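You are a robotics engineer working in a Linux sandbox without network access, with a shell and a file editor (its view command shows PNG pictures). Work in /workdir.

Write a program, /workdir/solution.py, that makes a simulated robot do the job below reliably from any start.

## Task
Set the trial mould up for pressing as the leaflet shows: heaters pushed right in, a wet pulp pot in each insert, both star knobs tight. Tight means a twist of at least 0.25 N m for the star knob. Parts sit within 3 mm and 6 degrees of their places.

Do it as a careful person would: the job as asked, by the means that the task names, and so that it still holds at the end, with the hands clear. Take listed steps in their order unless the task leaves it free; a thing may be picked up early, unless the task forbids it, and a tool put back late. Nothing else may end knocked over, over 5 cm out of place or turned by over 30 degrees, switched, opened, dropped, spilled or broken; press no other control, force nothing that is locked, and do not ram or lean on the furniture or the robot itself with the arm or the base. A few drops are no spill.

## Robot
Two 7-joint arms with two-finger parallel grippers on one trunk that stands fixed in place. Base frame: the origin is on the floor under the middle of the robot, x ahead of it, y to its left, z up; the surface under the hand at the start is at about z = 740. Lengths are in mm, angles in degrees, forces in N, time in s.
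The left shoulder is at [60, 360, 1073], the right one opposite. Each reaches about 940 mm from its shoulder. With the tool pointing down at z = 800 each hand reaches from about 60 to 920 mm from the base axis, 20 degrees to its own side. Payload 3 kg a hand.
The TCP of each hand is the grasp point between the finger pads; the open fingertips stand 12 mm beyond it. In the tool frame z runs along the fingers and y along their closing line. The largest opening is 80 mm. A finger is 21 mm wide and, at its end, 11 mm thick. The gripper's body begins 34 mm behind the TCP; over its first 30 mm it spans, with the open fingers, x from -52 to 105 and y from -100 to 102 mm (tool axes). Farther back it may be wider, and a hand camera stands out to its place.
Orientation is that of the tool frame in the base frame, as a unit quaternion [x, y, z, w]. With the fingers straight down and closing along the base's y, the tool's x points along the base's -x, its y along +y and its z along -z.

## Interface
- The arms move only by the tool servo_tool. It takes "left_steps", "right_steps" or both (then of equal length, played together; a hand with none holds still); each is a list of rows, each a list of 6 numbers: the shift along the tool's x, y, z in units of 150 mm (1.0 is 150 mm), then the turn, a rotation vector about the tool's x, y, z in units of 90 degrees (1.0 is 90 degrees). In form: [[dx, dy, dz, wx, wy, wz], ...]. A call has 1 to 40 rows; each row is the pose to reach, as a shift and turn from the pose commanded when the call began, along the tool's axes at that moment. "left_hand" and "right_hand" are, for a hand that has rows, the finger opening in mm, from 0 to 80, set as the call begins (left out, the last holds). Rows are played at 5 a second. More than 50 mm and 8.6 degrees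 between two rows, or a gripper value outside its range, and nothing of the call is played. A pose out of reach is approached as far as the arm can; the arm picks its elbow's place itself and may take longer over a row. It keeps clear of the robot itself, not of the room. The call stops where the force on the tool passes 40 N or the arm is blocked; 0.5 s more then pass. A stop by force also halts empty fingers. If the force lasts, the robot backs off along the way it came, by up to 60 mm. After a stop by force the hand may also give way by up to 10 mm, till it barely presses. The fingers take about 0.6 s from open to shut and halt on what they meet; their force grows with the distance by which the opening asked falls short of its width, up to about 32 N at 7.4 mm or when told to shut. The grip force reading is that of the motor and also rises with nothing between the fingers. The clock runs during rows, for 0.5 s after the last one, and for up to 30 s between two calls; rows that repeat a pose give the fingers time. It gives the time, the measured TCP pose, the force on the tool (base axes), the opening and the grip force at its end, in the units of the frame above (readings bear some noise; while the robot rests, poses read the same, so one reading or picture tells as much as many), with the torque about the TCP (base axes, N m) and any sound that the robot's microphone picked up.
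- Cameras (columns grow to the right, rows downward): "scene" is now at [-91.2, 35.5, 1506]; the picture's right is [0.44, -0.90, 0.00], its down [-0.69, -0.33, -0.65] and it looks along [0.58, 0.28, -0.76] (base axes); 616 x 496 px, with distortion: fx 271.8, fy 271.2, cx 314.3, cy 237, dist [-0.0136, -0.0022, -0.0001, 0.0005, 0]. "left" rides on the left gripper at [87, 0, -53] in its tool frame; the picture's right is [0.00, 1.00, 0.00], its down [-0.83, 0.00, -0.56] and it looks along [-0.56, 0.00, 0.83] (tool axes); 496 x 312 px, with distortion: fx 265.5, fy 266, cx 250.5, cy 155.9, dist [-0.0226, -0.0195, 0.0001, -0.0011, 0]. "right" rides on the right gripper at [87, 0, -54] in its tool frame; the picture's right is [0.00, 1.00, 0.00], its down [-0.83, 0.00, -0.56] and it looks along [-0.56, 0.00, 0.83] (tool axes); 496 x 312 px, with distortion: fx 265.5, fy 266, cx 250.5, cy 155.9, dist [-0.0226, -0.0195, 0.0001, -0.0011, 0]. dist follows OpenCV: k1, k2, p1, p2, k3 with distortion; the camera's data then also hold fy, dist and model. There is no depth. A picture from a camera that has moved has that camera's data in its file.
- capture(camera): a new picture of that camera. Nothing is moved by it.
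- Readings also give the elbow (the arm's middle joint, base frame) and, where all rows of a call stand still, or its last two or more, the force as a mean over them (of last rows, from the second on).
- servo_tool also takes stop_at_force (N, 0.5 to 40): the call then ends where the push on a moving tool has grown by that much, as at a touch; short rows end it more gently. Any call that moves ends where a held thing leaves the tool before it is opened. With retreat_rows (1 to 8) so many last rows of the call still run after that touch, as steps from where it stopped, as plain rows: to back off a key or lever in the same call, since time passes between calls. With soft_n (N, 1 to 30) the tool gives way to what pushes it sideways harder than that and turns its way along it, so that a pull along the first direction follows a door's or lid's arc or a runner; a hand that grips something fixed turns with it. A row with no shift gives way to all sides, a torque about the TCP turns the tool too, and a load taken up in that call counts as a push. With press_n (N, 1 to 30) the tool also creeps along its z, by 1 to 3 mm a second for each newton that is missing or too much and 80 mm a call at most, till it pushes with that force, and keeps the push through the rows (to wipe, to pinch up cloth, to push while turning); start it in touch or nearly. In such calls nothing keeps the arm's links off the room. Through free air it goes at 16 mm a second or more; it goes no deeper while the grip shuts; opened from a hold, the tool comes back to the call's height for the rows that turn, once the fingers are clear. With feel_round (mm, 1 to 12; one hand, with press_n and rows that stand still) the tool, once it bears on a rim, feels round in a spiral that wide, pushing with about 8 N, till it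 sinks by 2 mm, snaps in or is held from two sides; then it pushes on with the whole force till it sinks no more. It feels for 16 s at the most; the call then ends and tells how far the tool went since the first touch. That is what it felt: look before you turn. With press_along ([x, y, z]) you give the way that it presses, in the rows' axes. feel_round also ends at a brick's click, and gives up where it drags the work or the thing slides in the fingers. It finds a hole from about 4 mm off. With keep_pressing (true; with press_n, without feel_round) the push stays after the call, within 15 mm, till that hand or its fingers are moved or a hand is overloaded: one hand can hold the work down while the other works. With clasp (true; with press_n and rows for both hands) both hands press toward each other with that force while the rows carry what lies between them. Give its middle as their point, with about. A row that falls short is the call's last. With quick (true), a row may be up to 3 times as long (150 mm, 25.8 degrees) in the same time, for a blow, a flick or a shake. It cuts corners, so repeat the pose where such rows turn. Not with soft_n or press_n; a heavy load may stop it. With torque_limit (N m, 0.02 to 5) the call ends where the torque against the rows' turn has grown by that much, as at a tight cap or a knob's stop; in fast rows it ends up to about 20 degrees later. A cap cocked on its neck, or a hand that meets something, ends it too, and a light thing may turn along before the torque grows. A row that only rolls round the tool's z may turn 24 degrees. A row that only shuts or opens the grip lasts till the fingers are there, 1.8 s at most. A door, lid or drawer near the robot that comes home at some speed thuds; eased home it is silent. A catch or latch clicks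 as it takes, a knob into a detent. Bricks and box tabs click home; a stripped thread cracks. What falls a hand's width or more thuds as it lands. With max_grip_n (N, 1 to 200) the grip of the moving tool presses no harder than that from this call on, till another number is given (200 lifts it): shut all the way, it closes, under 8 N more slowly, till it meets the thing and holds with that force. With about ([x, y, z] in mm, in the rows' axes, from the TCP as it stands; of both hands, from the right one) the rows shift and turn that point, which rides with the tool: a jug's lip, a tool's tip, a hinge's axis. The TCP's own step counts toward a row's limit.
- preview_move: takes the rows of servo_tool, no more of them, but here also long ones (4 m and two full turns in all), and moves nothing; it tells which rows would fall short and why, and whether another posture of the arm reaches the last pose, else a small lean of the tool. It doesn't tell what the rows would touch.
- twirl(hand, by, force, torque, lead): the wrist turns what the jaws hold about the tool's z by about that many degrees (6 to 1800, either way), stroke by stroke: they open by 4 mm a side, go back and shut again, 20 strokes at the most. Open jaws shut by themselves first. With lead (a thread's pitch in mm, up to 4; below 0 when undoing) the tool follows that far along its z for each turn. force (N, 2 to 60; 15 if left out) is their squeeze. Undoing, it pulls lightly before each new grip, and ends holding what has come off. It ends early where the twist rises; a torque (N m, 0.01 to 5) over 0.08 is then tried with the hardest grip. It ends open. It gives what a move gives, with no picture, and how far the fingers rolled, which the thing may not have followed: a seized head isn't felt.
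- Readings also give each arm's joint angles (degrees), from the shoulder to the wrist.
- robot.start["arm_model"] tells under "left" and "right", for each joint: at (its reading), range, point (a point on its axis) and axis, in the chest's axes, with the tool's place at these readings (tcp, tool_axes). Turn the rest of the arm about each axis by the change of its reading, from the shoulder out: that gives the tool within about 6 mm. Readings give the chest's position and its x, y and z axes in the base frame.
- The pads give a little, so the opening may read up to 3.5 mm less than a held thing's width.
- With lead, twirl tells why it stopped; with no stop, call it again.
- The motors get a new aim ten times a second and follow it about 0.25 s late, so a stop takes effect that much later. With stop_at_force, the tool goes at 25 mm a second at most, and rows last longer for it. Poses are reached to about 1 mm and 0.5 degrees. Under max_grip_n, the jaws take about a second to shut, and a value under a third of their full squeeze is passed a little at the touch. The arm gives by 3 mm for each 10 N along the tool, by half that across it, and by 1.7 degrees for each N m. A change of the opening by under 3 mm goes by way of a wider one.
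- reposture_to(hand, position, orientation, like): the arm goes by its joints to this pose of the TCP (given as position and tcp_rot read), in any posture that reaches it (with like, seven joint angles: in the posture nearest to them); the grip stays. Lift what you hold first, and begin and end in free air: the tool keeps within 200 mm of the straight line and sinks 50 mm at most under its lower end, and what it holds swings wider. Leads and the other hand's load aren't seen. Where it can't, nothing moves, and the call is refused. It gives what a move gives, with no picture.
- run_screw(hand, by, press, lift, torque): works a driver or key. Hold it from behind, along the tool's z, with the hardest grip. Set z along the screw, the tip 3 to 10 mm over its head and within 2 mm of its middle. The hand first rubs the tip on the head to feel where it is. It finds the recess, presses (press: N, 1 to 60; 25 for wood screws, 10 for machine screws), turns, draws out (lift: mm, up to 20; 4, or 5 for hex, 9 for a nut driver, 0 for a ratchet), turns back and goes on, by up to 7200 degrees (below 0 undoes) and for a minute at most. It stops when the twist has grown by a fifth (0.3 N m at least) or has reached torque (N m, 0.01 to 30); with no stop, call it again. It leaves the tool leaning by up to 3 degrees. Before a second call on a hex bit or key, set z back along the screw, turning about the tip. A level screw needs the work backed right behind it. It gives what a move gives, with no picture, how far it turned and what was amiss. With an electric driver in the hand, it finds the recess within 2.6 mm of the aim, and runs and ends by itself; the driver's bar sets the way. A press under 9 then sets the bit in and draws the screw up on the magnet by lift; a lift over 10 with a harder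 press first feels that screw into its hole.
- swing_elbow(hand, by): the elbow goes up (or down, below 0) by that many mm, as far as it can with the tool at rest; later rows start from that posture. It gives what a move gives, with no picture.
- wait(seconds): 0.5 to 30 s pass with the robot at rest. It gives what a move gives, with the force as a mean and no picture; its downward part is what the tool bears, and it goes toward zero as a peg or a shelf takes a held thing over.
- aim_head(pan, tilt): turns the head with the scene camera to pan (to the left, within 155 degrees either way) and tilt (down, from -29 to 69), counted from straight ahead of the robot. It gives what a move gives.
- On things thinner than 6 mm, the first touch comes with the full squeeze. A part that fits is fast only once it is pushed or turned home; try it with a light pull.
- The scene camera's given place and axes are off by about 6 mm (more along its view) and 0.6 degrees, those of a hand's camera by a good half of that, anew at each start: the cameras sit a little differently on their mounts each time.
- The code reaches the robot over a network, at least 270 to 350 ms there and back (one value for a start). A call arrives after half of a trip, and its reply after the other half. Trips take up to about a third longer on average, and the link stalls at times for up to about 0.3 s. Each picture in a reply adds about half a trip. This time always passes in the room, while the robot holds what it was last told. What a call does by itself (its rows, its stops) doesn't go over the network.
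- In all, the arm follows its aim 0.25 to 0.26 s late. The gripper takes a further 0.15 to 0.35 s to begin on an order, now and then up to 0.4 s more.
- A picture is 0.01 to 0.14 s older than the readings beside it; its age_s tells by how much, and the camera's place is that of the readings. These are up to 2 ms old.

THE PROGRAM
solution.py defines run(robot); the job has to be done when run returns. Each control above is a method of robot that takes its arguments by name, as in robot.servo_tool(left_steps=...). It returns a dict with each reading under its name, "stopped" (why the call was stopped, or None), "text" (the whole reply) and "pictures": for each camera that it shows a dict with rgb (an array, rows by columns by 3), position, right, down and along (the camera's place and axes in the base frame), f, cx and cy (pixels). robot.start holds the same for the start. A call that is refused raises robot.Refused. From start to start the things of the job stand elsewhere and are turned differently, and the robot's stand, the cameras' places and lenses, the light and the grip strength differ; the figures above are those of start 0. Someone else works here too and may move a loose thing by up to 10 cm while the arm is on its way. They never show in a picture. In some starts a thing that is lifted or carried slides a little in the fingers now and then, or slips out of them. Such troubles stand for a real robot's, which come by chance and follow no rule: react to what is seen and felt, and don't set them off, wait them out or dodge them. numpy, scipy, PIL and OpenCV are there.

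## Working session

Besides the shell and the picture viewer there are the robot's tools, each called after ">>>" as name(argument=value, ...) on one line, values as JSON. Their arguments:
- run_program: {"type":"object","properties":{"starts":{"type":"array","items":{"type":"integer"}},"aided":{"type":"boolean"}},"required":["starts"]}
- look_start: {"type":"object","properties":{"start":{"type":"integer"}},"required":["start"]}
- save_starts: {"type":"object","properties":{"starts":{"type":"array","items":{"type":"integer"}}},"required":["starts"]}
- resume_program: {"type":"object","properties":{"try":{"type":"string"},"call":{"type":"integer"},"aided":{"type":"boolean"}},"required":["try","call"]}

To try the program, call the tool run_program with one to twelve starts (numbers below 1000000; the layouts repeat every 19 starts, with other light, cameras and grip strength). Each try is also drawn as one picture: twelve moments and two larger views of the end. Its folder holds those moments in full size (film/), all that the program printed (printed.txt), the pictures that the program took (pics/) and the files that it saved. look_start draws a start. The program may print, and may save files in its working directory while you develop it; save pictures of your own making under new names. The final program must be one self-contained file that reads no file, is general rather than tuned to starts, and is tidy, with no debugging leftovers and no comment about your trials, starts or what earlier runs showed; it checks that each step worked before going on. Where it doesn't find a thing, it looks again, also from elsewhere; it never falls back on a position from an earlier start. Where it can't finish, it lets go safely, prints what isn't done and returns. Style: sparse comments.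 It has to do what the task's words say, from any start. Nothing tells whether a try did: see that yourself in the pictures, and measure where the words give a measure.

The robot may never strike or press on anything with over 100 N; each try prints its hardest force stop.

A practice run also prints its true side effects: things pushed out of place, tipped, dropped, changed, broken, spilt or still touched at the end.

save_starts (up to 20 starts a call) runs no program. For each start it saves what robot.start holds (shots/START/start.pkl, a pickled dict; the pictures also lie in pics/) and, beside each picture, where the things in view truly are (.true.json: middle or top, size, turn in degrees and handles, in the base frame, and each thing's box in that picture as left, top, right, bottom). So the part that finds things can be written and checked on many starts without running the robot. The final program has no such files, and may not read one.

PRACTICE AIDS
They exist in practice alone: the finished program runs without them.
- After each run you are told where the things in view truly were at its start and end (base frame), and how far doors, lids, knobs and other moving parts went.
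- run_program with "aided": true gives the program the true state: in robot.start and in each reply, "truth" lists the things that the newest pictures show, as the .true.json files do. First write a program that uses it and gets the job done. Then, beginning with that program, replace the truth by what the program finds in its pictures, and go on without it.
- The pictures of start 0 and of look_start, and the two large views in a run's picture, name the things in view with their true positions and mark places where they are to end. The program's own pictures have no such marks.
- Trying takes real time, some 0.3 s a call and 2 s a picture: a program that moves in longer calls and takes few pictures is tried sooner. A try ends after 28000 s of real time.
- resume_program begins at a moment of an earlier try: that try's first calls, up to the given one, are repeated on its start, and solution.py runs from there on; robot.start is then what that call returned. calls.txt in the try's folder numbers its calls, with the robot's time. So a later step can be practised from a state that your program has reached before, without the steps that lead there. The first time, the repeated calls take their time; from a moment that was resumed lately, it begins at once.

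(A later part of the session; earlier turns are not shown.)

```bash
cd /workdir && cat src/c_calib.py src/d_find.py
```

```text
NOMINAL_MOUNT = (vec(86.6, 0, -53.5), turn(-34.3 * EY) @ np.c_[EY, -EX, EZ])
PAD_FACE, PAD_TIP, PAD_BACK, PAD_OUTER, FINGER_OUTER = 9.0, 10.5, -4.7, 9.4, 14.4


def finger_edges(opening, extra):
    edges = []
    for side in (-1, 1):
        def point(out, z):
            return PAD_FACE, side * (opening / 2 + extra + out), z
        edges += [segment(point(PAD_OUTER, PAD_BACK + 3), point(PAD_OUTER, PAD_TIP - 2), 8),
                  segment(point(FINGER_OUTER, PAD_BACK + 3), point(FINGER_OUTER, PAD_TIP - 2), 5),
                  segment(point(2.5, PAD_TIP), point(PAD_OUTER - 1, PAD_TIP), 7),
                  segment(point(6.5, PAD_BACK), point(PAD_OUTER - 1, PAD_BACK), 3)]
    return join(edges)


def rough_camera_shift(views):
    """Slides a pattern of dark pads and light fingers over the pictures."""
    y, z = np.meshgrid(np.arange(-80, 80.1, 0.5), np.arange(-22, 32.1, 0.5))
    plane = np.stack([np.full_like(y, PAD_FACE), y, z], -1)
    sums = [cv2.integral(np.log(view.colour(view.tcp + plane @ view.tool.T).mean(-1) + 10)) for view in views]
    dy, dz = np.meshgrid(np.arange(-11, 11.1, 0.5), np.arange(-13, 13.1, 0.5))

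    def contrast(table, opening, stretch):
        def mean(y0, y1, z0, z1):
            a, b = (np.rint((v + dy + 80) * 2).astype(int) for v in np.sort((opening / 2 + vec(y0, y1)) * stretch))
            c, d = (np.rint((v + dz + 22) * 2).astype(int) for v in (z0, z1))
            return (table[d, b] - table[d, a] - table[c, b] + table[c, a]) / ((b - a) * (d - c))
        low, high = PAD_BACK, PAD_TIP
        return (2 * (mean(10, 14, low + 1, high - 1) - mean(6, 9.5, low + 1, high - 1))
                + mean(7, 9.5, low - 3, low - 0.5) - mean(7, 9.5, low + 0.5, low + 3)
                + np.maximum(mean(2, 9, high + 0.5, high + 3) - mean(2, 9, high - 3, high - 0.5), 0))

    scales = np.arange(0.88, 1.121, 0.01)
    scores = np.array([sum(contrast(table, view.opening, side * scale) for view, table in zip(views, sums)
                           for side in (-1, 1)) for scale in scales])
    k, row, column = np.unravel_index(scores.argmax(), scores.shape)
    pad = vec(PAD_FACE, 0, (PAD_TIP + PAD_BACK) / 2)
    return (pad - NOMINAL_MOUNT[0]) - (pad + vec(0, dy[row, column], dz[row, column]) - NOMINAL_MOUNT[0]) / scales[k]


def calibrate(views):
    """The camera's true mount, from the fingers in pictures placed with the nominal one."""
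    place, axes = NOMINAL_MOUNT

    def model(view, p):
        points, tangents = finger_edges(view.opening, p[6])
        back = turn(p[3:6])
        return view.tcp + (place + (points - place - p[:3]) @ back) @ view.tool.T, tangents @ back @ view.tool.T

    p, share, _ = fit_edges(views, model, np.r_[rough_camera_shift(views), 0, 0, 0, 0],
                            vec(3, 3, 3, 0.3, 0.3, 0.3, 0.1), (3, 2, 1.5), [np.ones_like(v.clear) for v in views])
    DBG.log("calib", p, share)  #DBG
    return (place + p[:3], turn(p[3:6]) @ axes) if share > 0.6 else None


# ---------------------------------------------------------------- parts

@dataclass(frozen=True)
class Kind:
    name: str
    count: int
    radius: float         # half of what the fingers hold
    height: float
    grip: float           # TCP above the part's place
    opening: float
    rims: tuple = ()      # radii of the round edges on its top
    colours: tuple = ()   # (radius, colour) on its top


HEATER = Kind("heater", 3, 9, 9, 0, 36)
SENSOR = Kind("sensor", 1, 7.5, 38, 28, 36, (6.8,), ((3.5, "green"),))
INSERT = Kind("insert", 3, 26, 40, 30, 72, (20, 25.6), ((23, "brass"), (16, "brass")))
POT = Kind("pot", 3, 24, 32, 31, 66, (18.4, 24), ((21.2, "pulp"),))
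SLEEVE = Kind("sleeve", 2, 12.5, 36, 30, 45, (8.1, 12), ((10, "blue"),))
PLATE = Kind("punch plate", 1, 24, 0, -6.5, 68)
KNOB = Kind("star knob", 2, 19, 17, 14, 56, (4.4, 8.6), ((6.5, "brass"), (13, "black")))
ROUND = SENSOR, INSERT, POT, SLEEVE, KNOB

CRADLE_AXIS, LYING_AXIS = 764.0, 749.0
HEAD_BACK, HEATER_TIP = 13.0, 83.0


@dataclass(eq=False)
class Part:
    """`place` is a round part's foot, a heater's head, or the middle of the plate's top face."""
    kind: Kind
    place: np.ndarray
    score: float = 1.0
    yaw: float = 0.0
    pitch: float = 0.0
    roll: float = 0.0

    @property
    def axes(self):
        return turn(self.yaw * EZ) @ turn(self.pitch * EY) @ turn(self.roll * EX)

    @property
    def tipped(self):
        return abs(self.roll) > 25

    def solid(self, margin=0.0):
        """Points whose hull holds the part."""
        if self.kind is HEATER:
            box = corners((-HEAD_BACK - margin, -9 - margin, -9), (HEATER_TIP + margin, 9 + margin, 9 + margin))
        elif self.kind is PLATE:
            box = np.vstack([corners((-126 - margin, -24 - margin, -10 - margin), (126 + margin, 24 + margin, margin)),
                             corners((-77 - margin, -12 - margin, -39), (77 + margin, 12 + margin, -39))])
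        else:
            box = drum(np.zeros(3), self.kind.radius + margin, self.kind.height + margin)
        return self.place + box @ self.axes.T

    def top(self):
        """Points all over the part's upper side."""
        if self.kind is HEATER:
            points = np.vstack([Grid(vec(0, 0, 9), (12, 8), 4).points.reshape(-1, 3),
                                Grid(vec(48, 0, 6), (35, 5), 5).points.reshape(-1, 3)])
        elif self.kind is PLATE:
            face = Grid(np.zeros(3), (126, 24), 6).points.reshape(-1, 3)
            points = np.vstack([face, face - 10 * EZ] + [circle(vec(x, 0, -39), 12, 8)[0] for x in (-64, 0, 64)])
        else:
            points = np.vstack([circle(self.kind.height * EZ, r, int(1.5 * r) + 4)[0]
                                for r in np.arange(self.kind.radius, 0, -7)])
        return self.place + points @ self.axes.T


def distinct(parts, apart):
    kept = []
    for part in sorted(parts, key=lambda p: -p.score):
        if all(norm((part.place - other.place)[:2]) > apart for other in kept):
            kept.append(part)
    return kept


def field_of_view(view, z, step, reach=330):
    """A raster over what a picture shows of a level, out to `reach` from under the camera."""
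    coarse = Grid(at_height(view.eye, z), reach, 10).points
    shown = coarse[view.sees(coarse) & (np.linalg.norm((coarse - view.eye)[..., :2], axis=-1) < reach)]
    low, high = shown.min(0), shown.max(0)
    return Grid((low + high) / 2, (high - low)[:2] / 2 + 20, step)


def rim_edges(kind, foot):
    return join([circle(foot + kind.height * EZ, r, 16 + int(r)) for r in kind.rims])


def find_round(view, kind, foot=TABLE, around=None, span=20):
    """Upright parts of a kind with their foot at a given height."""
    top, step = foot + kind.height, 1.0 if kind.radius < 20 else 1.5
    grid = field_of_view(view, top, step) if around is None else Grid(at_height(around, top), span + 30, step)
    level = Level(view, grid)
    colour = np.mean([level.colour_score(circle(0, r, 16)[0], c) for r, c in kind.colours], axis=0)
    if colour.max() < 0.6:
        return []
    edge, seen = level.edge_score(*rim_edges(kind, np.zeros(3)))
    score = edge * np.minimum(colour / 0.8, 1) * (colour > 0.6) * (seen > 0.6) * np.sqrt(seen)
    parts = [Part(kind, at_height(grid.points[cell], foot), float(score[cell]))
             for cell in grid.peaks(score, 0.68, 8)]
    return [p for p in distinct(parts, max(1.6 * kind.radius, 24)) if around is None or norm((p.place - around)[:2]) < span]


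def refine_round(views, part):
    place, share, _ = fit_edges(views, lambda view, p: rim_edges(part.kind, at_height(p, part.place[2])),
                                part.place[:2], 3.0, (3, 1.5))
    return Part(part.kind, at_height(place, part.place[2]), share)


def heater_frame(view, head, yaw):
    """Along a heater, across it as the camera sees it, and toward the camera."""
    axis = heading(yaw)
    side = np.cross(axis, view.eye - head)
    side /= norm(side)
    return axis, side, np.cross(side, axis)


def heater_edges(view, head, yaw, shaft=False):
    axis, side, front = heater_frame(view, head, yaw)
    lines = [(-3, 12, 8.8, 6)] + [(20, 78, 5, 12)] * shaft
    edges = [segment(head + a * axis + sign * r * side, head + b * axis + sign * r * side, n)
             for a, b, r, n in lines for sign in (-1, 1)]
    angles = np.radians(np.linspace(-60, 60, 9))[:, None]
    for along in (-8.2, -4.6):
        edges.append((head + along * axis + 9 * (np.cos(angles) * front + np.sin(angles) * side),
                      np.cos(angles) * side - np.sin(angles) * front))
    return join(edges)


def rate_heater(view, head, yaw, shaft=True):
    score, seen = view.support(*heater_edges(view, head, yaw, shaft))
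    axis, _, front = heater_frame(view, head, yaw)
    tone = view.sample(view.tone, view.project(head + 9 * front + vec(-6.4, 0, 4, 8)[:, None] * axis))
    white = coloured(tone[1:], "pale") & (tone[1:, 0] > tone[0, 0] + 0.15)
    return float(score * seen * white.mean())


def shaft_sharpness(view, head, yaw):
    """Largest where the stripes of the shiny shaft run along `yaw`."""
    axis, side, _ = heater_frame(view, head, yaw)
    strip = head + np.arange(18, 80, 2.0)[:, None, None] * axis + np.arange(-9, 9.1, 0.5)[:, None] * side
    seen = view.sees(strip).all(1)
    if seen.sum() < 12:
        return 0.0
    return float((np.diff(view.sample(view.tone, view.project(strip))[seen, :, 0].mean(0)) ** 2).sum())


def red_bands(view, z):
    """Middles of the heaters' red bands, if their axes lie at the height z."""
    _, _, stats, centres = cv2.connectedComponentsWithStats(coloured(view.tone, "red") * view.clear)
    for area, pixel in zip(stats[1:, cv2.CC_STAT_AREA], centres[1:]):
        ray = view.ray(pixel) / norm(view.ray(pixel))
        band = view.on_level(pixel, z - 6.5 * ray[2]) + 6.5 * ray
        distance = norm(band - view.eye)
        if distance < 480 and 12 < area * (distance / view.focal[0]) ** 2 < 170:
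            yield band


def refine_head(view, head, yaw):
    p, _, _ = fit_edges([view], lambda _, q: heater_edges(view, at_height(q, head[2]), yaw), head[:2], 2.0, (3, 1.5))
    return at_height(p, head[2])


def find_heaters(view, z=CRADLE_AXIS):
    found = []
    for band in red_bands(view, z):
        score, yaw = max((rate_heater(view, band + 6.4 * heading(yaw), yaw), yaw) for yaw in range(-180, 180, 6))
        if score < 0.3:
            continue
        sharp, yaw = max((shaft_sharpness(view, band + 6.4 * heading(a), a), a) for a in yaw + np.arange(-14, 14.1, 0.4))
        head = refine_head(view, band + 6.4 * heading(yaw), yaw)
        score = rate_heater(view, head, yaw)
        if sharp > 0 and score > 0.45:
            found.append(Part(HEATER, head, score, float(yaw)))
    return distinct(found, 15)


def plate_face():
    outline = [segment((-122, y, 0), (122, y, 0), 24) for y in (-23.8, 23.8)]
    outline += [segment((x, -21, 0), (x, 21, 0), 8) for x in (-125.7, 125.7)]
    marks = [circle(vec(x, 0, 0), r, 12) for x, r in ((-110, 8.3), (-64, 4.5), (0, 4.5), (64, 4.5), (110, 8.3))]
    return join(outline), join(marks)


def plate_edges(view, p):
    axes = Part(PLATE, p[:3], 0, *p[3:]).axes
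    eye = (view.eye - p[:3]) @ axes
    facing = eye / norm(eye)
    outline, (marks, tangents) = plate_face()
    edges = [(outline[0], outline[1] * ((eye[2] > 0) | ((outline[0] * eye)[:, 1:2] > 23.7 ** 2))),
             (marks, tangents * (facing[2] > 0.3))]
    for side in (-1, 1):
        lower, tangents = segment((-122, 23.8 * side, -10), (122, 23.8 * side, -10), 16)
        edges.append((lower, tangents * (facing[1] * side > 0.35)))
    points, tangents = join(edges)
    return p[:3] + points @ axes.T, tangents @ axes.T


def match_pattern(level, pattern, inside, colour, yaws):
    """The best place and yaw on a level for a pattern of edges around a coloured area."""
    best = 0.0, None, None
    area = (coloured(level.tone, colour) * level.seen).sum() * level.grid.step ** 2
    for yaw in yaws if area > 1500 else ():
        back = turn(yaw * EZ).T
        edge, seen = level.edge_score(pattern[0] @ back, pattern[1] @ back)
        score = edge * np.sqrt(seen) * (seen > 0.55) * level.colour_score(inside @ back, colour)
        cell = np.unravel_index(score.argmax(), score.shape)
        if score[cell] > best[0]:
            best = float(score[cell]), level.grid.points[cell], float(yaw)
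    return best


def refine_plate(views, part):
    spread = vec(4, 4, 1, 3, 0.5, 2) if part.tipped else vec(4, 4, 4, 3, 2, 2)
    p, share, count = fit_edges(views, plate_edges, (*part.place, part.yaw, part.pitch, part.roll), spread, (4, 2.5, 1.5))
    return Part(PLATE, p[:3], share * min(1, count / 60), *p[3:])


def find_plate(views, keep_out):
    """The punch plate, lying on its punches or tipped onto a long edge; None if it isn't seen."""
    outline, marks = plate_face()
    face = np.array([(x, y, 0) for x in range(-100, 101, 40) for y in (-15, 15)], float)
    rim = join([segment((-122, y, 0), (122, y, 0), 24) for y in (-4.6, 4.6)]
               + [segment((x, -3, 0), (x, 3, 0), 3) for x in (-126, 126)])
    for tipped in (False, True):
        pattern, inside = (rim, face[::2] * EX) if tipped else (join([outline, marks]), face)
        guesses = []
        for view in views:
            level = Level(view, field_of_view(view, 786.0 if tipped else 782.0, 2.5))
            for solid in keep_out:
                level.blank(view, solid)
            score, place, yaw = match_pattern(level, pattern, inside, "steel", np.arange(-90, 90, 2.5))
            if score > 0.25 and tipped:
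                guesses += [Part(PLATE, place - 14 * heading(a + 90) - 20 * EZ, score, a, 0, 67) for a in (yaw, yaw + 180)]
            elif score > 0.25:
                guesses.append(Part(PLATE, place, score, yaw))
        plates = [refine_plate(views, guess) for guess in sorted(guesses, key=lambda g: -g.score)[:6]]
        DBG.log("plates", [(p.place.round(), round(p.score, 2), np.round([p.yaw, p.pitch, p.roll])) for p in plates])  #DBG
        best = max(plates, key=lambda plate: plate.score, default=None)
        if best and best.score > 0.6:
            return best
    return None


# ---------------------------------------------------------------- the mould's base

BASE_TOP = 792.0
POCKETS, POSTS, SENSOR_HOLE = (-64.0, 0.0, 64.0), (-110.0, 110.0), (-38.0, -32.0)


def base_face(pockets):
    edges = [segment((x, -125, -0.7), (x, 125, -0.7), 24) for x in (-49.8, 49.8)]
    edges += [segment((-46, y, -0.7), (46, y, -0.7), 12) for y in (-129.6, 129.6)]
    edges += [circle(vec(x, y, 0), 4.7, 16) for x in (-37, 37) for y in (-116, 116)]
    return join(edges + [circle(vec(0, y, 0), 27.1, 24) for y in pockets])


class Base:
    """The mould's base: x runs along the heater bores, y along the row of pockets."""

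    def __init__(self, centre, yaw):
        self.centre, self.yaw = at_height(centre, 0), yaw
        self.fitted = []

    def point(self, x, y, z):
        return self.centre + turn(self.yaw * EZ) @ vec(x, y, z)

    def local(self, point):
        return (point - self.centre) @ turn(self.yaw * EZ)

    def parts(self):
        return [Part(kind, self.point(*seat), yaw=self.yaw + 90 * (kind is PLATE)) for kind, seat in self.fitted]

    def solids(self, margin=0.0):
        """What stands on the base."""
        posts = [drum(self.point(0, y, BASE_TOP), 8 + margin, 55 + margin) for y in POSTS]
        return posts + [part.solid(margin) for part in self.parts() if part.kind is not HEATER]

    def block(self, margin=0.0):
        box = corners((-54 - margin, -132 - margin, TABLE), (54 + margin, 132 + margin, BASE_TOP + margin))
        return np.array([self.point(*corner) for corner in box])

    def top(self):
        face = Grid(vec(0, 0, BASE_TOP), (52, 130), 6.5).points.reshape(-1, 3) @ turn(self.yaw * EZ).T + self.centre
        posts = [circle(self.point(0, y, z), r, 8)[0] for y in POSTS for z, r in ((815, 8), (834, 8), (847, 4))]
        return np.vstack([face, *posts, *(part.top() for part in self.parts())])

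    def refit(self, views, reaches=(4, 2, 1.5)):
        """Corrects the pose from pictures; False where they don't show the base here."""
        face = base_face([y for y in POCKETS if not any(kind is INSERT and seat[1] == y for kind, seat in self.fitted)])
        masks = [view.clear.copy() for view in views]
        for view, mask in zip(views, masks):
            for solid in self.solids(2.5):
                view.paint(mask, solid)

        def model(view, p):
            back = turn(p[2] * EZ).T
            return face[0] @ back + vec(p[0], p[1], BASE_TOP + p[3]), face[1] @ back

        p, share, count = fit_edges(views, model, (*self.centre[:2], self.yaw, 0), vec(5, 5, 2, 0.5), reaches, masks)
        DBG.log("base fit", p, round(share, 2), count)  #DBG
        if share < 0.6 or count < 35:
            return False
        self.centre, self.yaw = vec(p[0], p[1], 0), p[2]
        return True


def find_base(views, pockets=POCKETS):
    """Candidates for the base's pose, the best first."""
    inside = np.array([(x, y, 0) for x in (-44, 44) for y in range(-100, 101, 25)], float)
    found = [match_pattern(Level(view, field_of_view(view, BASE_TOP, 2.5)), base_face(pockets), inside, "steel",
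                           range(-45, 46, 3)) for view in views]
    return [(place, yaw) for score, place, yaw in sorted(found, key=lambda f: -f[0]) if score > 0.25]
```

```bash
cd /workdir && cat src/e_bench.py src/f_arm.py dev/dbg.py dev/ld.py dev/ex17.py dev/build.py
```

```text
# ---------------------------------------------------------------- the bench

CLUTTER_HEIGHT = 30.0


def hand_boxes(opening, load=None):
    """The hand and what it holds, as boxes (low corner, high corner) in the tool's frame."""
    boxes = [((-26, -102, -300), (26, 102, -34)), ((26, -35, -300), (108, 35, -42)),
             ((-52, -50, -300), (-26, 50, -50)), ((-62, -75, -300), (62, 75, -100))]
    for side in (-1, 1):
        for outer, front in ((14.5, 12), (21, -4), (27, -13)):
            low, high = sorted((side * opening / 2, side * (opening / 2 + outer)))
            boxes.append(((-10.5, low, -40), (10.5, high, front)))
    if load is HEATER:
        boxes.append(((-HEATER_TIP, -9, -9), (HEAD_BACK, 9, 10)))
    elif load is PLATE:
        boxes += [((-126, -24, -7), (126, 24, 10)), ((-82, -19, 0), (82, 19, 38))]
    elif load:
        boxes.append(((-load.radius, -load.radius, -20), (load.radius, load.radius, load.grip)))
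    return np.array(boxes, float)


def clearance(cloud, position, yaw, lean, boxes):
    near = cloud[np.linalg.norm(cloud[:, :2] - position[:2], axis=1) < 220]
    local = ((near - position) @ tool_axes(yaw, lean))[:, None]
    gaps = np.maximum(np.maximum(boxes[:, 0] - local, local - boxes[:, 1]), 0)
    return float(np.sqrt((gaps ** 2).sum(-1).min(initial=1e4)))


def passing_height(cloud, position, yaw, lean, boxes):
    """The lowest TCP height at which the hand passes well over everything."""
    near = cloud[np.linalg.norm(cloud[:, :2] - position[:2], axis=1) < 260]
    local = (near - at_height(position, 0)) @ turn(yaw * EZ)
    height = TABLE + 70
    for box in boxes:
        outline = corners(*box) @ tool_axes(0, lean).T
        low, high = outline.min(0), outline.max(0)
        under = ((local[:, :2] > low[:2] - 16) & (local[:, :2] < high[:2] + 16)).all(1)
        height = max(height, local[under, 2].max(initial=TABLE) - low[2] + 12)
    return height


class Bench:
    """What is known of the table: the base, loose parts, the leaflet, clutter and free room."""

    def __init__(self):
        self.grid = Grid(vec(640, 200, TABLE), (440, 760), 4)
        self.base, self.parts, self.leaflet = None, [], None
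        self.free = np.zeros(self.grid.points.shape[:2], bool)
        self.clutter = self.wall = np.empty((0, 3))

    def loose(self, kind):
        return [part for part in self.parts if part.kind is kind]

    def left_to_fit(self, kind):
        return kind.count - sum(fitted is kind for fitted, _ in self.base.fitted)

    def beside_base(self, view):
        mask = view.clear.copy()
        for solid in [self.base.block(), *self.base.solids(1)]:
            view.paint(mask, solid)
        return mask

    def detect(self, view, kind):
        """Loose parts of a kind in one picture."""
        if not self.left_to_fit(kind):
            return []
        found = find_heaters(view) if kind is HEATER else find_round(view, kind)
        mask = self.beside_base(view)
        return [part for part in found if view.sees((part.place + kind.height * EZ)[None], mask)[0]
                and not self.in_bore(part) and self.before_leaflet(part.place)]

    def in_bore(self, part):
        return any(part.kind is other.kind is HEATER and norm(part.place - other.place) < 20 for other in self.base.parts())

    def before_leaflet(self, point):
        if self.leaflet is None:
            return True
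        depth, side, _ = (point - self.leaflet[0]) @ turn(self.leaflet[1] * EZ)
        return depth < 0 or abs(side) > 210

    def locate_base(self, views):
        fitted = self.base.fitted if self.base else []
        if self.base and self.base.refit(views, (5, 3, 1.5)):
            return True
        for place, yaw in find_base(views, () if any(kind is INSERT for kind, _ in fitted) else POCKETS):
            base = Base(place, yaw)
            base.fitted = fitted
            if base.refit(views, (5, 3, 1.5)):
                self.base = base
                return True
        return False

    def rebuild(self, views):
        """Takes everything in afresh from pictures of the whole table."""
        points = self.grid.points
        seen = np.array([view.sees(points) for view in views])
        tones = np.array([view.sample(view.tone, view.project(points)) for view in views])
        self.free = (seen & coloured(tones, "table")).any(0)
        self.find_leaflet((seen & coloured(tones, "pale")).any(0) & ~self.free)
        self.parts = []
        for kind in (HEATER, *ROUND):
            found = [part for view in views for part in self.detect(view, kind)]
            self.parts += distinct(found, max(1.6 * kind.radius, 24))[:self.left_to_fit(kind)]
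        if self.left_to_fit(PLATE):
            plate = find_plate(views, [self.base.block(3)])
            self.parts += [plate] * bool(plate)
        busy = np.zeros_like(self.free)
        for view in views:
            mask = view.clear.copy()
            for solid in [self.base.block(5), *self.base.solids(5), *(p.solid(5) for p in self.parts + self.base.parts())]:
                view.paint(mask, solid)
            busy |= view.sees(points, mask)
        labels, _ = ndimage.label(ndimage.binary_opening(self.free, iterations=2))
        largest = labels == np.bincount(labels[labels > 0]).argmax()
        table = np.zeros(largest.shape, np.uint8)
        cv2.fillConvexPoly(table, cv2.convexHull(cv2.findNonZero(largest.astype(np.uint8))), 1)
        self.free &= table > 0
        busy = ndimage.binary_opening(busy & ~self.free & ndimage.binary_erosion(table, iterations=3))
        self.clutter = points[busy] + CLUTTER_HEIGHT * EZ

    def find_leaflet(self, white):
        """The leaflet stands like a tent: a long white foot with free table before and beside it."""
        sheet = Grid(vec(35, 0, 0), (25, 200), 25).points.reshape(-1, 3)
        front = segment((-8, -210, 0), (-8, 210, 0), 16)[0]
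        sides = np.array([(x, y, 0) for x in (10, 30) for y in (-220, 220)], float)
        best = 1.3
        for yaw in range(-44, 45, 2):
            back = turn(yaw * EZ).T
            score = sum(weight * self.grid.total(field.astype(np.float32), offsets @ back) / len(offsets)
                        for weight, field, offsets in ((1, white, sheet), (1, self.free, front), (0.3, self.free, sides)))
            cell = np.unravel_index(score.argmax(), score.shape)
            if score[cell] > best:
                best, self.leaflet = score[cell], (self.grid.points[cell], yaw)
        DBG.log("leaflet", self.leaflet, best)  #DBG
        if self.leaflet:
            face = [(z / 2.75 - 3, y, z) for z in range(0, 271, 10) for y in range(-216, 217, 12)]
            rear = [(193 - x, y, z) for x, y, z in face[::2]]
            self.wall = self.leaflet[0] + np.array(face + rear) @ turn(self.leaflet[1] * EZ).T

    def update(self, view):
        """Takes in the loose parts of one picture; returns those that it shows."""
        shown = []
        mask = self.beside_base(view)
        for kind in (HEATER, *ROUND):
            found = self.detect(view, kind)
            others = [p for p in self.loose(kind) if all(norm((p.place - f.place)[:2]) > 22 for f in found)]
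            others.sort(key=lambda part: view.sees(part.top(), mask).mean())
            self.parts = [p for p in self.parts if p.kind is not kind] + (found + others)[:self.left_to_fit(kind)]
            shown += found
        return shown

    def cloud(self, without=None, clutter=True):
        """Points on top of everything that the hand could meet."""
        return np.vstack([self.base.top(), self.wall, self.clutter[:len(self.clutter) * clutter],
                          *(part.top() for part in self.parts if part is not without)])

    def route(self, start, end, boxes):
        """Poses (x, y, z, yaw, lean) from above `start` to above `end`, low but over everything."""
        cloud, options = self.cloud(), []
        for gap in (None, 40, 110, 170) if self.leaflet else (None,):
            stops = [start, end]
            if gap:
                back = heading(self.leaflet[1])
                stops[1:1] = [np.r_[pose[:3] - back * max(0, (pose[:3] - self.leaflet[0]) @ back + gap), pose[3:]]
                              for pose in stops]
            stops = np.array(stops)
            steps = np.diff(stops, axis=0)
            marks = np.r_[0, np.cumsum(np.maximum(np.linalg.norm(steps[:, :2], axis=1),
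                                                  3 * np.abs(steps[:, 3:]).max(1)) + 1e-3)]
            way = np.linspace(0, marks[-1], int(marks[-1] / 18) + 2)
            poses = np.column_stack([np.interp(way, marks, column) for column in stops.T])
            need = np.array([passing_height(cloud, pose[:3], *pose[3:], boxes) for pose in poses])
            need[[0, -1]] = np.maximum(need[[0, -1]], stops[[0, -1], 2])
            z = (need - 0.9 * np.abs(way[:, None] - way)).max(1)
            poses[:, 2] = np.minimum(np.maximum.accumulate(z), np.maximum.accumulate(z[::-1])[::-1])
            options.append((poses[:, 2].max() + 0.1 * marks[-1], len(options), poses))
            if poses[:, 2].max() < max(start[2], end[2], 905) + 1:
                break
        return min(options)[2]

    def free_spots(self, kind, near):
        """Places on open table away from the base and its heater lanes, the nearest first."""
        points = self.grid.points[::3, ::3]
        room = ndimage.distance_transform_edt(self.free)[::3, ::3] * self.grid.step
        x, y, _ = np.moveaxis(np.abs(self.base.local(points) + 55 * EX), -1, 0)
        spots = points[(room > kind.radius + 26) & ((x > 175) | (y > 195))]
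        for part in self.parts:
            if norm(part.place - near) > 1:
                gaps = np.linalg.norm(spots[:, None, :2] - part.top()[:, :2], axis=2).min(1)
                spots = spots[gaps > kind.radius + 36]
        return spots[np.argsort(np.linalg.norm(spots - near, axis=1))]


# ---------------------------------------------------------------- arms

class Setback(Exception):
    """A step went wrong in a way that a fresh look and another try may mend."""


class Arm:
    """One arm, with the pose last commanded: position, yaw (not wrapped) and lean."""

    def __init__(self, robot, name):
        self.robot, self.name = robot, name
        self.side = 1 if name == "left" else -1
        self.shoulder = vec(60, 360 * self.side, 1073)
        self.reply = robot.start
        self.mount, self.tint = NOMINAL_MOUNT, np.zeros(3)
        self.yaw, self.opening, self.load = 0.0, self.width, None
        self.adopt_reading()

    def reading(self, key):
        return self.reply[f"{self.name}_{key}"]

    @property
    def measured(self):
        return vec(*self.reading("position")), Rotation.from_quat(self.reading("tcp_rot")).as_matrix()

    @property
    def width(self):
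        return self.reading("gripper_width")

    def adopt_reading(self):
        self.position, self.axes = self.measured
        self.yaw += wrap(bearing(self.axes[:, 1]) - 90 - self.yaw)
        self.lean = float(np.degrees(np.arcsin(self.axes[:, 2] @ heading(self.yaw))))
        self.anchored = False

    def distance(self, point):
        return norm((point - self.shoulder)[:2])

    def wrist_room(self, point, yaw):
        """Degrees left before the wrist's roll ends."""
        return 164 - abs(yaw - bearing(point - self.shoulder) + 45 * self.side)

    def rows(self, poses):
        return [[*(self.axes.T @ (position - self.position) / 150), *(rotvec(self.axes.T @ tool_axes(yaw, lean)) / 90)]
                for position, yaw, lean in poses]

    def took(self, reply, pose):
        self.reply = reply
        self.position, self.yaw, self.lean = pose
        self.axes = tool_axes(self.yaw, self.lean)
        DBG.move(self)  #DBG

    def play(self, poses, opening=None, **options):
        """Plays poses as rows and returns why they were stopped, or None."""
        if opening is not None:
            options[f"{self.name}_hand"] = self.opening = float(opening)
        while poses:
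            # A row's turn counts from the call's first pose, so a call stays under half a turn.
            count = next((i for i, pose in enumerate(poses) if i == 40 or abs(pose[1] - self.yaw) > 170), len(poses))
            batch, poses = poses[:count], poses[count:]
            reply = self.robot.servo_tool(**{f"{self.name}_steps": self.rows(batch)}, **options)
            self.took(reply, batch[-1])
            if reply["stopped"] or "press_n" in options or norm(self.measured[0] - self.position) > 8:
                self.adopt_reading()
                return reply["stopped"] or (None if "press_n" in options else "fell short")
        return None

    def line(self, position=None, yaw=None, lean=None, step=45.0, swing=8.0, eased=True):
        """Poses along a straight line from the present one."""
        start = np.r_[self.position, self.yaw, self.lean]
        end = np.r_[self.position if position is None else position,
                    self.yaw if yaw is None else yaw, self.lean if lean is None else lean]
        span = max(norm((end - start)[:3]) / step, norm((end - start)[3:]) / swing)
        count = max(1, int(np.ceil(span * (1.5 if eased else 1))))
        share = np.arange(1, count + 1) / count
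        if eased:
            share = share * share * (3 - 2 * share)
        return [(pose[:3], pose[3], pose[4]) for pose in start + share[:, None] * (end - start)]

    def anchor(self):
        """In free air: makes the commanded pose exactly known again."""
        if self.anchored:
            return
        pose = self.position, self.yaw, self.lean
        try:
            reply = self.robot.reposture_to(
                hand=self.name, position=self.position.tolist(), like=list(self.reading("joint angles")),
                orientation=Rotation.from_matrix(tool_axes(self.yaw, self.lean)).as_quat().tolist())
        except self.robot.Refused:
            return
        self.took(reply, pose)
        self.anchored = True
        if reply["stopped"]:
            self.adopt_reading()

    def look(self):
        picture = self.robot.capture(camera=self.name)
        DBG.picture(self, picture)  #DBG
        position, axes = self.measured
        # Both the reading and the aim tell where the tool is.
        trust = 0.7 if self.anchored and norm(position - self.position) < 4 else 1.0
        position = self.position + trust * (position - self.position)
        axes = turn(trust * rotvec(axes @ self.axes.T)) @ self.axes
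        return View(picture["pictures"][self.name], position, axes, self.width, self.mount)


def camera_pose(eye, yaw, lean):
    return eye - tool_axes(yaw, lean) @ NOMINAL_MOUNT[0], yaw, lean


import pickle, time
class _Dbg:
    def __init__(s): s.n=0; s.truth=None; s.quiet=False
    def log(s,*a):
        with open('log.txt','a') as f: print(*a,file=f)
    def move(s,a):
        r=a.reply; p,R=a.measured; s.clock=r['clock']
        extra=[l[:110] for l in r['text'].split('\n') if l and not l.startswith(('left_','right_','chest','head','clock','left joints','right joints','stops so far'))]
        import sys
        f=sys._getframe(2); names=[]
        while f and len(names)<4 and f.f_code.co_name!='run': names.append(f.f_code.co_name); f=f.f_back
        s.log(f"  M {r['clock']:.1f} {a.name[0]} {'<'.join(names)} aim",np.round(a.position,1),f"{a.yaw:.0f} {a.lean:.0f} d",np.round(p-a.position,1),'r',np.round(rotvec(R@a.axes.T),1),'F',a.reading('contact_force'),'T',a.reading('wrist_torque'),'w',a.width,a.reading('gripper_force'),extra or '')
    def picture(s,a,r):
        s.n+=1; s.truth=r.get('truth')
        pic=dict(r['pictures'][a.name]); pic['rgb']=cv2.imencode('.png',pic['rgb'][:,:,::-1])[1].tobytes()
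        pickle.dump(dict(pic=pic,truth=s.truth,hand=a.name,aim=(a.position,a.axes,a.yaw,a.lean),anchored=a.anchored,measured=a.measured,width=a.width,mount=a.mount,tint=a.tint,load=getattr(a.load,'name',None),clock=a.reply['clock']),open(f'v{s.n:03d}.pkl','wb'))
        s.log(f"  P v{s.n:03d}")
DBG=_Dbg()
np.set_printoptions(precision=2,suppress=True,linewidth=200)
import pickle,sys,glob,time
def src(*n): return ''.join(open(f).read() for f in sorted(glob.glob('/workdir/src/*.py')) if not n or f.split('/')[-1][0] in n)
class _D:
    def log(s,*a):
        if VERB: print(*a)
VERB=False
DBG=_D()
def loadv(f,mount=None,tint=None):
    d=pickle.load(open(f,'rb')); pic=dict(d['pic']); pic['rgb']=cv2.imdecode(np.frombuffer(pic['rgb'],np.uint8),1)[:,:,::-1]
    p,R=d['measured']; a,A=d['aim'][:2]; t=0.7 if d['anchored'] and norm(p-a)<4 else 1
    v=View(pic,a+t*(p-a),turn(t*rotvec(R@A.T))@A,d['width'],d['mount'] if mount is None else mount); v.d=d; v.truth=d['truth']; v.hand=d['hand']; v.raw=pic['rgb']; v.file=f
    if hasattr(v,'set_tint'): v.set_tint(d['tint'] if tint is None else tint)
    return v
def draw(v,P,s=3,col=(255,0,0),im=None):
    if im is None: im=cv2.resize(np.ascontiguousarray(v.raw),None,fx=s,fy=s,interpolation=cv2.INTER_CUBIC)
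    for u in v.project(P): cv2.circle(im,tuple(np.round((np.clip(u,-99,999)+.5)*s*16-8).astype(int).tolist()),16,col,-1,cv2.LINE_AA,4)
    return im
def save(ims,cols=2,out='/workdir/tmp/m.png'):
    H=max(i.shape[0] for i in ims); W=max(i.shape[1] for i in ims); M=np.zeros(((len(ims)+cols-1)//cols*H,cols*W,3),np.uint8)
    for k,im in enumerate(ims): M[k//cols*H:k//cols*H+im.shape[0],k%cols*W:k%cols*W+im.shape[1]]=im
    cv2.imwrite(out,M[:,:,::-1])
def survey(run,n=12):
    V=[loadv(f,NOMINAL_MOUNT) for f in sorted(glob.glob(f'/workdir/runs/{run}/v*.pkl'))[:n]]
    for h in('left','right'):
        W=[v for v in V if v.hand==h]; m=calibrate(W)
        for v in W: v.place(m)
        t=table_tint(W)
        for v in W: v.set_tint(t); v.mount=m; v.tint=t
    T=[]
    for v in V:
        for t in v.truth or []:
            if not any(t['name']==u['name'] and norm(vec(*t['centre'])-u['centre'])<6 for u in T): T.append(t)
    return V,T
def cached(run):
    import os
    f=f'/workdir/tmp/sv_{run}.pkl'
    if not os.path.exists(f): pickle.dump(survey(run),open(f,'wb'))
    return pickle.load(open(f,'rb'))
def run(robot):
    arms=[Arm(robot,'left'),Arm(robot,'right')]
    for a in arms: a.anchor()
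    V={a:[] for a in arms}
    for x,y,z,lean,opening in ((350,-250,1070,-34,80),(470,-250,1070,-24,20),(580,-250,1100,-14,80),(580,50,1100,-14,20),(470,50,1070,-24,80),(350,50,1070,-34,20)):
        goals=[camera_pose(vec(x,y+300*(a.side+1),z),0.0,lean) for a in arms]
        paths=[a.line(*g) for a,g in zip(arms,goals)]
        n=max(map(len,paths))+2; n=max(n,6); paths=[p+p[-1:]*(n-len(p)) for p in paths]
        r=robot.servo_tool(**{a.name+'_steps':a.rows(p) for a,p in zip(arms,paths)},left_hand=opening,right_hand=opening)
        for a,g in zip(arms,goals): a.took(r,g); V[a].append(a.look())
    for a in arms: calibrate(V[a])
    a=arms[0]
    print(robot.preview_move(left_steps=a.rows([(vec(900,300,800),0,0),(vec(950,100,800),0,0),(vec(500,300,800),150,0)])))
import glob,sys,re
final='final' in sys.argv
text=''.join(open(f).read() for f in sorted(glob.glob('/workdir/src/*.py')))
extra=[a for a in sys.argv[1:] if a.endswith('.py')]
if final:
    text=''.join(l for l in text.splitlines(True) if '#DBG' not in l)
else:
    text+='\n'+open('/workdir/dev/dbg.py').read()+''.join(open(e).read() for e in extra)
open('/workdir/solution.py','w').write(text.rstrip()+'\n')
compile(text,'solution.py','exec')
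```

```bash
cd /workdir && cat dev/lib1.py dev/ex11.py dev/ex12.py dev/ex13.py dev/mont.py; ls runs; ls runs/020_start19
```

```text
import numpy as np, cv2, pickle, json
from scipy.spatial.transform import Rotation as Rot
np.set_printoptions(precision=1,suppress=True,linewidth=200)
CAM_P=np.array([87.,0,-53.5]); 
def rz(d): return Rot.from_euler('z',d,degrees=True).as_matrix()
def ry(d): return Rot.from_euler('y',d,degrees=True).as_matrix()
def rx(d): return Rot.from_euler('x',d,degrees=True).as_matrix()
DOWN=np.diag([-1.,1,-1])
def ori(yaw=0,pitch=0): return rz(yaw)@ry(-pitch)@DOWN   # pitch>0: fingers lean forward
class Bot:
    def __init__(s,robot):
        s.r=robot; s.last=robot.start; s.cmd={h:s.read(h) for h in('left','right')}; s.n={'left':1,'right':1}
    def read(s,h):
        return np.array(s.last[h+'_position'],float),Rot.from_quat(s.last[h+'_tcp_rot']).as_matrix()
    def show(s,h,tag):
        r=s.last; p,R=s.cmd[h]
        print(f"{r['clock']:.1f} {tag} {h} cmd",p,'d',s.read(h)[0]-p,Rot.from_matrix(s.read(h)[1]@R.T).as_rotvec(degrees=True),'F',r[h+'_contact_force'],'T',r[h+'_wrist_torque'],'w',r[h+'_gripper_width'],r[h+'_gripper_force'],[l[:150] for l in r['text'].split('\n') if not l.startswith(('left_','right_','chest','head','clock','left joints','right joints'))] or '')
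    def move(s,h,p=None,R=None,d=None,step=45,astep=8,grip=None,hold=0,tag='',filt=True,**k):
        p0,R0=s.cmd[h]
        if R is None: R=R0
        p=p0.copy() if p is None else np.array(p,float)
        if d is not None: p=p+d
        dd=R0.T@(p-p0); w=Rot.from_matrix(R0.T@R).as_rotvec(degrees=True)
        n=int(max(1,np.ceil(np.linalg.norm(dd)/step),np.ceil(np.linalg.norm(w)/astep)))
        rows=[list(np.r_[dd*i/n/150,w*i/n/90]) for i in list(range(1,n+1))+[n]*hold]
        if grip is not None: k[h+'_hand']=grip
        r=s.last=s.r.servo_tool(**{h+'_steps':rows},**k)
        s.cmd[h]=(p,R); s.show(h,tag)
        q=s.read(h)[0]
        if r['stopped'] or 'press_n' in k or np.linalg.norm(q-p)>8: s.cmd[h]=(q,R if np.linalg.norm(w)<1 else s.read(h)[1]); s.n[h]=1
        elif filt and np.linalg.norm(dd)>3: s.n[h]+=1; s.cmd[h]=(p+(q-p)/s.n[h],R)
        return r
    def wait(s,h,t=0.5,tag='wait'):
        s.last=s.r.wait(seconds=t); s.show(h,tag)
    def look(s,h,target,dist,yaw,pitch):
        R=ori(yaw,pitch); al=R@np.array([-0.563,0,0.826])
        p=np.array(target,float)-al*dist-R@CAM_P
        return p,R
    def snap(s,c,name):
        r=s.r.capture(camera=c); pic=r['pictures'][c]
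        cv2.imwrite(name+'.png',pic['rgb'][:,:,::-1])
        r['readings']={k:v for k,v in s.last.items() if k not in('pictures','text','arm_model')}; r['cmd']=dict(s.cmd)
        pickle.dump(r,open(name+'.pkl','wb'))
        return r
    def truth(s,r,name):
        t=[(t['centre'],t['yaw'],t['tilt']) for t in r.get('truth',[]) if t['name']==name]; print('   TRUE',name,t); return t
    def rep(s,h,p,R,tag='rep'):
        s.last=s.r.reposture_to(hand=h,position=[float(a) for a in p],orientation=[float(a) for a in Rot.from_matrix(R).as_quat()],like=s.last[h+'_joint angles'] if h+'_joint angles' in s.last else s.last[h+'_joints'])
        s.cmd[h]=(np.array(p,float),R); s.n[h]=20; s.show(h,tag)
def V(*a): return np.array(a,float)
def run(robot):
    b=Bot(robot); X,Y=505,100
    def see(h,name,what): return b.truth(b.snap(h,name),what)
    def near(t,c): return V(*min(t,key=lambda q:np.hypot(q[0][0]-c[0],q[0][1]-c[1]))[0])
    def held(h): assert b.last[h+'_gripper_width']>5
    b.move('right',[450,-500,1000],ori())
    h='left'
    b.move(h,[500,200,950],ori()); b.move(h,[450,228,900]); b.rep(h,[400,228,900],ori())
    for k,(x,y,off) in enumerate(((354,228,0),(323,374,1.5),(392,568,3))):
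        c=V(x,y,770); t=V(X,Y+64*(k-1),808)
        b.move(h,c+[0,0,120],ori(0),grip=72); b.rep(h,c+[0,0,40],ori(0)); b.move(h,c,hold=1); b.move(h,grip=0,hold=4,tag='grip insert'); b.move(h,d=V(0,0,10),step=5); b.move(h,c+[0,0,125],step=25,hold=1); held(h)
        b.move(h,t+[0,0,87],ori(-90),step=30); b.move(h,t+[0,off,20],hold=2); see(h,f'ins_above{k}','cavity insert'); held(h)
        b.move(h,t+[0,off,-6],step=3,stop_at_force=8,tag='insert in'); see(h,f'ins_in{k}','cavity insert')
        if b.cmd[h][0][2]>t[2]+4:
            b.move(h,hold=1,press_n=12,feel_round=5,tag='feel'); see(h,f'ins_feel{k}','cavity insert')
        b.move(h,d=V(0,0,-10),step=2,stop_at_force=10,tag='insert push')
        b.move(h,grip=66,hold=3); b.move(h,d=V(0,0,82)); see(h,f'ins_done{k}','cavity insert')
    for k,(x,y,f) in enumerate(((486,284,4),(396,370,4),(393,453,4))):
        c=V(x,y,777); t=V(X,Y+64*(k-1),826)
        b.move(h,c+[0,0,122],ori(-90),grip=64); b.rep(h,c+[0,0,30],ori(-90)); b.move(h,c,hold=1); b.move(h,grip=0,hold=8,max_grip_n=f,tag='grip pot'); b.move(h,c+[0,0,122],hold=1); see(h,f'pot_grip{k}','wet pulp pot'); held(h)
        b.move(h,t+[0,0,74],ori(-90)); b.move(h,t+[0,1.5*k,30],hold=2); see(h,f'pot_above{k}','wet pulp pot')
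        b.move(h,t+[0,1.5*k,-3],step=4,stop_at_force=3,tag='pot in'); see(h,f'pot_in{k}','wet pulp pot')
        b.move(h,grip=64,hold=5); b.move(h,d=V(0,0,70),max_grip_n=200); see(h,f'pot_done{k}','wet pulp pot')
    for k,(x,y) in enumerate(((360,118),(543,-73))):
        c=V(x,y,770); t=V(X,Y+110*(1-2*k),820)
        b.move(h,c+[0,0,129],ori(-90),grip=45); b.rep(h,c+[0,0,30],ori(-90)); b.move(h,c,hold=1); b.move(h,grip=0,hold=4,tag='grip sleeve'); b.move(h,c+[0,0,129],hold=1); held(h)
        b.move(h,t+[0,0,79],ori(-90)); b.move(h,t+[0,2.5*k,62],hold=2); see(h,f'sl_above{k}','stop sleeve')
        b.move(h,t+[0,2.5*k,-4],step=4,stop_at_force=8,tag='sleeve in'); see(h,f'sl_in{k}','stop sleeve')
        if b.cmd[h][0][2]>t[2]+4:
            b.move(h,hold=1,press_n=10,feel_round=5,tag='feel'); see(h,f'sl_feel{k}','stop sleeve')
            b.move(h,t+[0,0,-4]+(b.cmd[h][0]-t)*[1,1,0],step=4,stop_at_force=8,tag='sleeve in')
        b.move(h,grip=45,hold=3); b.move(h,d=V(0,0,80)); see(h,f'sl_done{k}','stop sleeve')
    c=V(614,397,776)
    b.move(h,c+[0,0,117],ori(-70),grip=70); b.rep(h,c+[0,0,40],ori(-70)); b.move(h,c,hold=1); b.move(h,grip=0,hold=4,tag='grip plate'); b.move(h,d=V(0,0,10),step=5); b.move(h,c+[0,0,135],step=25,hold=1,tag='lift plate'); see(h,'plate2','punch plate'); held(h)
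    t=V(X,Y,830)
    b.move(h,t+[0,0,76],ori(-90),step=30); b.move(h,t+[0,0,34],step=15,hold=2); q=see(h,'plate3','punch plate')
    b.move(h,d=V(X-q[0][0][0],Y-q[0][0][1],0),hold=1)
    b.move(h,d=V(0,0,-40),step=3,stop_at_force=10,tag='plate in'); see(h,'plate4','punch plate')
    b.move(h,d=V(0,0,-10),step=2,stop_at_force=15,tag='plate push'); see(h,'plate5','punch plate')
    b.move(h,grip=66,hold=3); b.move(h,d=V(0,0,100)); see(h,'plate6','punch plate')
    p,R=b.look(h,[X,Y,800],220,0,0); b.move(h,p,R,hold=2); see(h,'plate7','punch plate')
    b.move(h,[450,500,1000],ori())
def run(robot):
    b=Bot(robot); X,Y=505,100
    def see(h,name,what): return b.truth(b.snap(h,name),what)
    def near(t,c): return V(*min(t,key=lambda q:np.hypot(q[0][0]-c[0],q[0][1]-c[1]))[0])
    def held(h): assert b.last[h+'_gripper_width']>5
    h='left'
    for k,(x,y,f) in enumerate(((486,284,8),(396,370,8),(393,453,12))):
        c=V(x,y,771); t=V(X,Y+64*(k-1),826)
        for tr in range(3):
            b.move(h,c+[0,0,122],ori(-90),grip=64); b.rep(h,c+[0,0,30],ori(-90)); b.move(h,c,hold=1); b.move(h,grip=0,hold=5,max_grip_n=f,tag='grip pot'); b.move(h,c+[0,0,122],step=20,hold=1); q=see(h,f'pot_grip{k}','wet pulp pot')
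            if b.last[h+'_gripper_force']>2 and b.last[h+'_gripper_width']>44: break
            c[:2]=near(q,c)[:2]
        held(h)
        b.move(h,t+[0,0,74],ori(-90)); b.move(h,t+[0,1.5*k,30],hold=2); see(h,f'pot_above{k}','wet pulp pot')
        b.move(h,t+[0,1.5*k,-3],step=4,stop_at_force=3,tag='pot in'); see(h,f'pot_in{k}','wet pulp pot')
        b.move(h,grip=64,hold=5); b.move(h,d=V(0,0,70),max_grip_n=200); see(h,f'pot_done{k}','wet pulp pot')
    for k,(x,y) in enumerate(((360,118),(543,-73))):
        c=V(x,y,770); t=V(X,Y+110*(1-2*k),820)
        b.move(h,c+[0,0,129],ori(-90),grip=45); b.rep(h,c+[0,0,30],ori(-90)); b.move(h,c,hold=1); b.move(h,grip=0,hold=4,tag='grip sleeve'); b.move(h,c+[0,0,129],hold=1); held(h)
        b.move(h,t+[0,0,79],ori(-90)); b.move(h,t+[0,2.5*k,62],hold=2); see(h,f'sl_above{k}','stop sleeve')
        b.move(h,t+[0,2.5*k,-4],step=4,stop_at_force=8,tag='sleeve in'); see(h,f'sl_in{k}','stop sleeve')
        if b.cmd[h][0][2]>t[2]+4:
            b.move(h,hold=1,press_n=10,feel_round=5,tag='feel'); see(h,f'sl_feel{k}','stop sleeve')
            b.move(h,t+[0,0,-4]+(b.cmd[h][0]-t)*[1,1,0],step=4,stop_at_force=8,tag='sleeve in')
        b.move(h,grip=45,hold=3); b.move(h,d=V(0,0,80)); see(h,f'sl_done{k}','stop sleeve')
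    c=V(614,397,776)
    b.move(h,c+[0,0,117],ori(-70),grip=70); b.rep(h,c+[0,0,40],ori(-70)); b.move(h,c,hold=1); b.move(h,grip=0,hold=4,tag='grip plate'); b.move(h,d=V(0,0,10),step=5); b.move(h,c+[0,0,135],step=25,hold=1,tag='lift plate'); see(h,'plate2','punch plate'); held(h)
    t=V(X,Y,830)
    b.move(h,t+[0,0,76],ori(-90),step=30); b.move(h,t+[0,0,34],step=15,hold=2); q=see(h,'plate3','punch plate')
    b.move(h,d=V(X-q[0][0][0],Y-q[0][0][1],0),hold=1)
    b.move(h,d=V(0,0,-40),step=3,stop_at_force=10,tag='plate in'); see(h,'plate4','punch plate')
    b.move(h,d=V(0,0,-10),step=2,stop_at_force=15,tag='plate push'); see(h,'plate5','punch plate')
    b.move(h,grip=66,hold=3); b.move(h,d=V(0,0,100)); see(h,'plate6','punch plate')
    p,R=b.look(h,[X,Y,800],220,0,0); b.move(h,p,R,hold=2); see(h,'plate7','punch plate')
    b.move(h,[450,500,1000],ori())
def run(robot):
    b=Bot(robot); X,Y=505,100
    def see(h,name,what): return b.truth(b.snap(h,name),what)
    def near(t,c): return V(*min(t,key=lambda q:np.hypot(q[0][0]-c[0],q[0][1]-c[1]))[0])
    h='right'
    b.move(h,[520,-320,900]); 
    for k,(x,y,yaw) in enumerate(((533,-320,-107+120),(620,-208,94-60+30))):
        c=V(x,y,754); t=V(X,Y+110*(2*k-1),862)
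        b.move(h,c+[0,0,100],ori(yaw),grip=55,hold=1);  b.rep(h,c+[0,0,40],ori(yaw)); see(h,f'knob0{k}','star knob'); b.move(h,c,hold=1); b.move(h,grip=0,hold=4,tag='grip knob'); b.move(h,c+[0,0,130],step=25,hold=1); see(h,f'knob1{k}','star knob')
        assert b.last[h+'_gripper_width']>20
        b.move(h,t+[0,0,22],ori(90)); b.move(h,t+[0,0,8],hold=2); see(h,f'knob2{k}','star knob')
        b.move(h,t+[0,0,-12],step=2,stop_at_force=4,tag='knob on'); see(h,f'knob3{k}','star knob')
        for j in range(6):
            b.last=robot.twirl(hand=h,by=720,force=15,torque=0.4,lead=1.25); b.cmd[h]=b.read(h); b.show(h,'twirl'); print(b.last['text'][:900] if j==0 else ''); see(h,f'knob4{k}{j}','star knob')
            if b.last['stopped']: break
        b.move(h,grip=55,hold=2); b.move(h,d=V(0,0,60)); see(h,f'knob5{k}','star knob')
    b.move(h,[450,-300,950],ori())
import cv2,numpy as np,sys
def mont(files,out,s=1.6,cols=2,flip=True,labels=True):
    ims=[]
    for f in files:
        im=cv2.imread(f) if isinstance(f,str) else f
        if flip and im.shape[0]==312: im=im[::-1,::-1]
        im=cv2.resize(im,None,fx=s,fy=s,interpolation=cv2.INTER_CUBIC)
        if labels and isinstance(f,str): cv2.putText(im,f.split('/')[-1],(5,im.shape[0]-8),0,0.55,(0,255,255),1)
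        ims.append(im)
    H=max(i.shape[0] for i in ims); W=max(i.shape[1] for i in ims)
    rows=(len(ims)+cols-1)//cols
    M=np.zeros((rows*H,cols*W,3),np.uint8)
    for k,im in enumerate(ims): M[k//cols*H:k//cols*H+im.shape[0],k%cols*W:k%cols*W+im.shape[1]]=im
    cv2.imwrite(out,M)
if __name__=='__main__':
    mont(sys.argv[4:],sys.argv[1],float(sys.argv[2]),int(sys.argv[3]))
002_start1
003_start8
004_start8
005_start27
005_start8
006_start8
007_start8
008_start8
009_start8
010_start8
011_start27
011_start8
012_start27
013_start27
014_start27
015_start27
016_start27
017_start27
018_start27
018_start46
018_start65
018_start8
019_start19
019_start20
019_start21
019_start22
019_start23
019_start24
019_start25
019_start26
019_start28
019_start29
020_start19
020_start20
020_start21
020_start22
020_start23
020_start24
020_start25
020_start26
020_start27
020_start28
calls.txt
film
film.png
pics
printed.txt
solution.py
v001.pkl
v002.pkl
v003.pkl
v004.pkl
v005.pkl
v006.pkl
v007.pkl
v008.pkl
v009.pkl
v010.pkl
v011.pkl
v012.pkl
```

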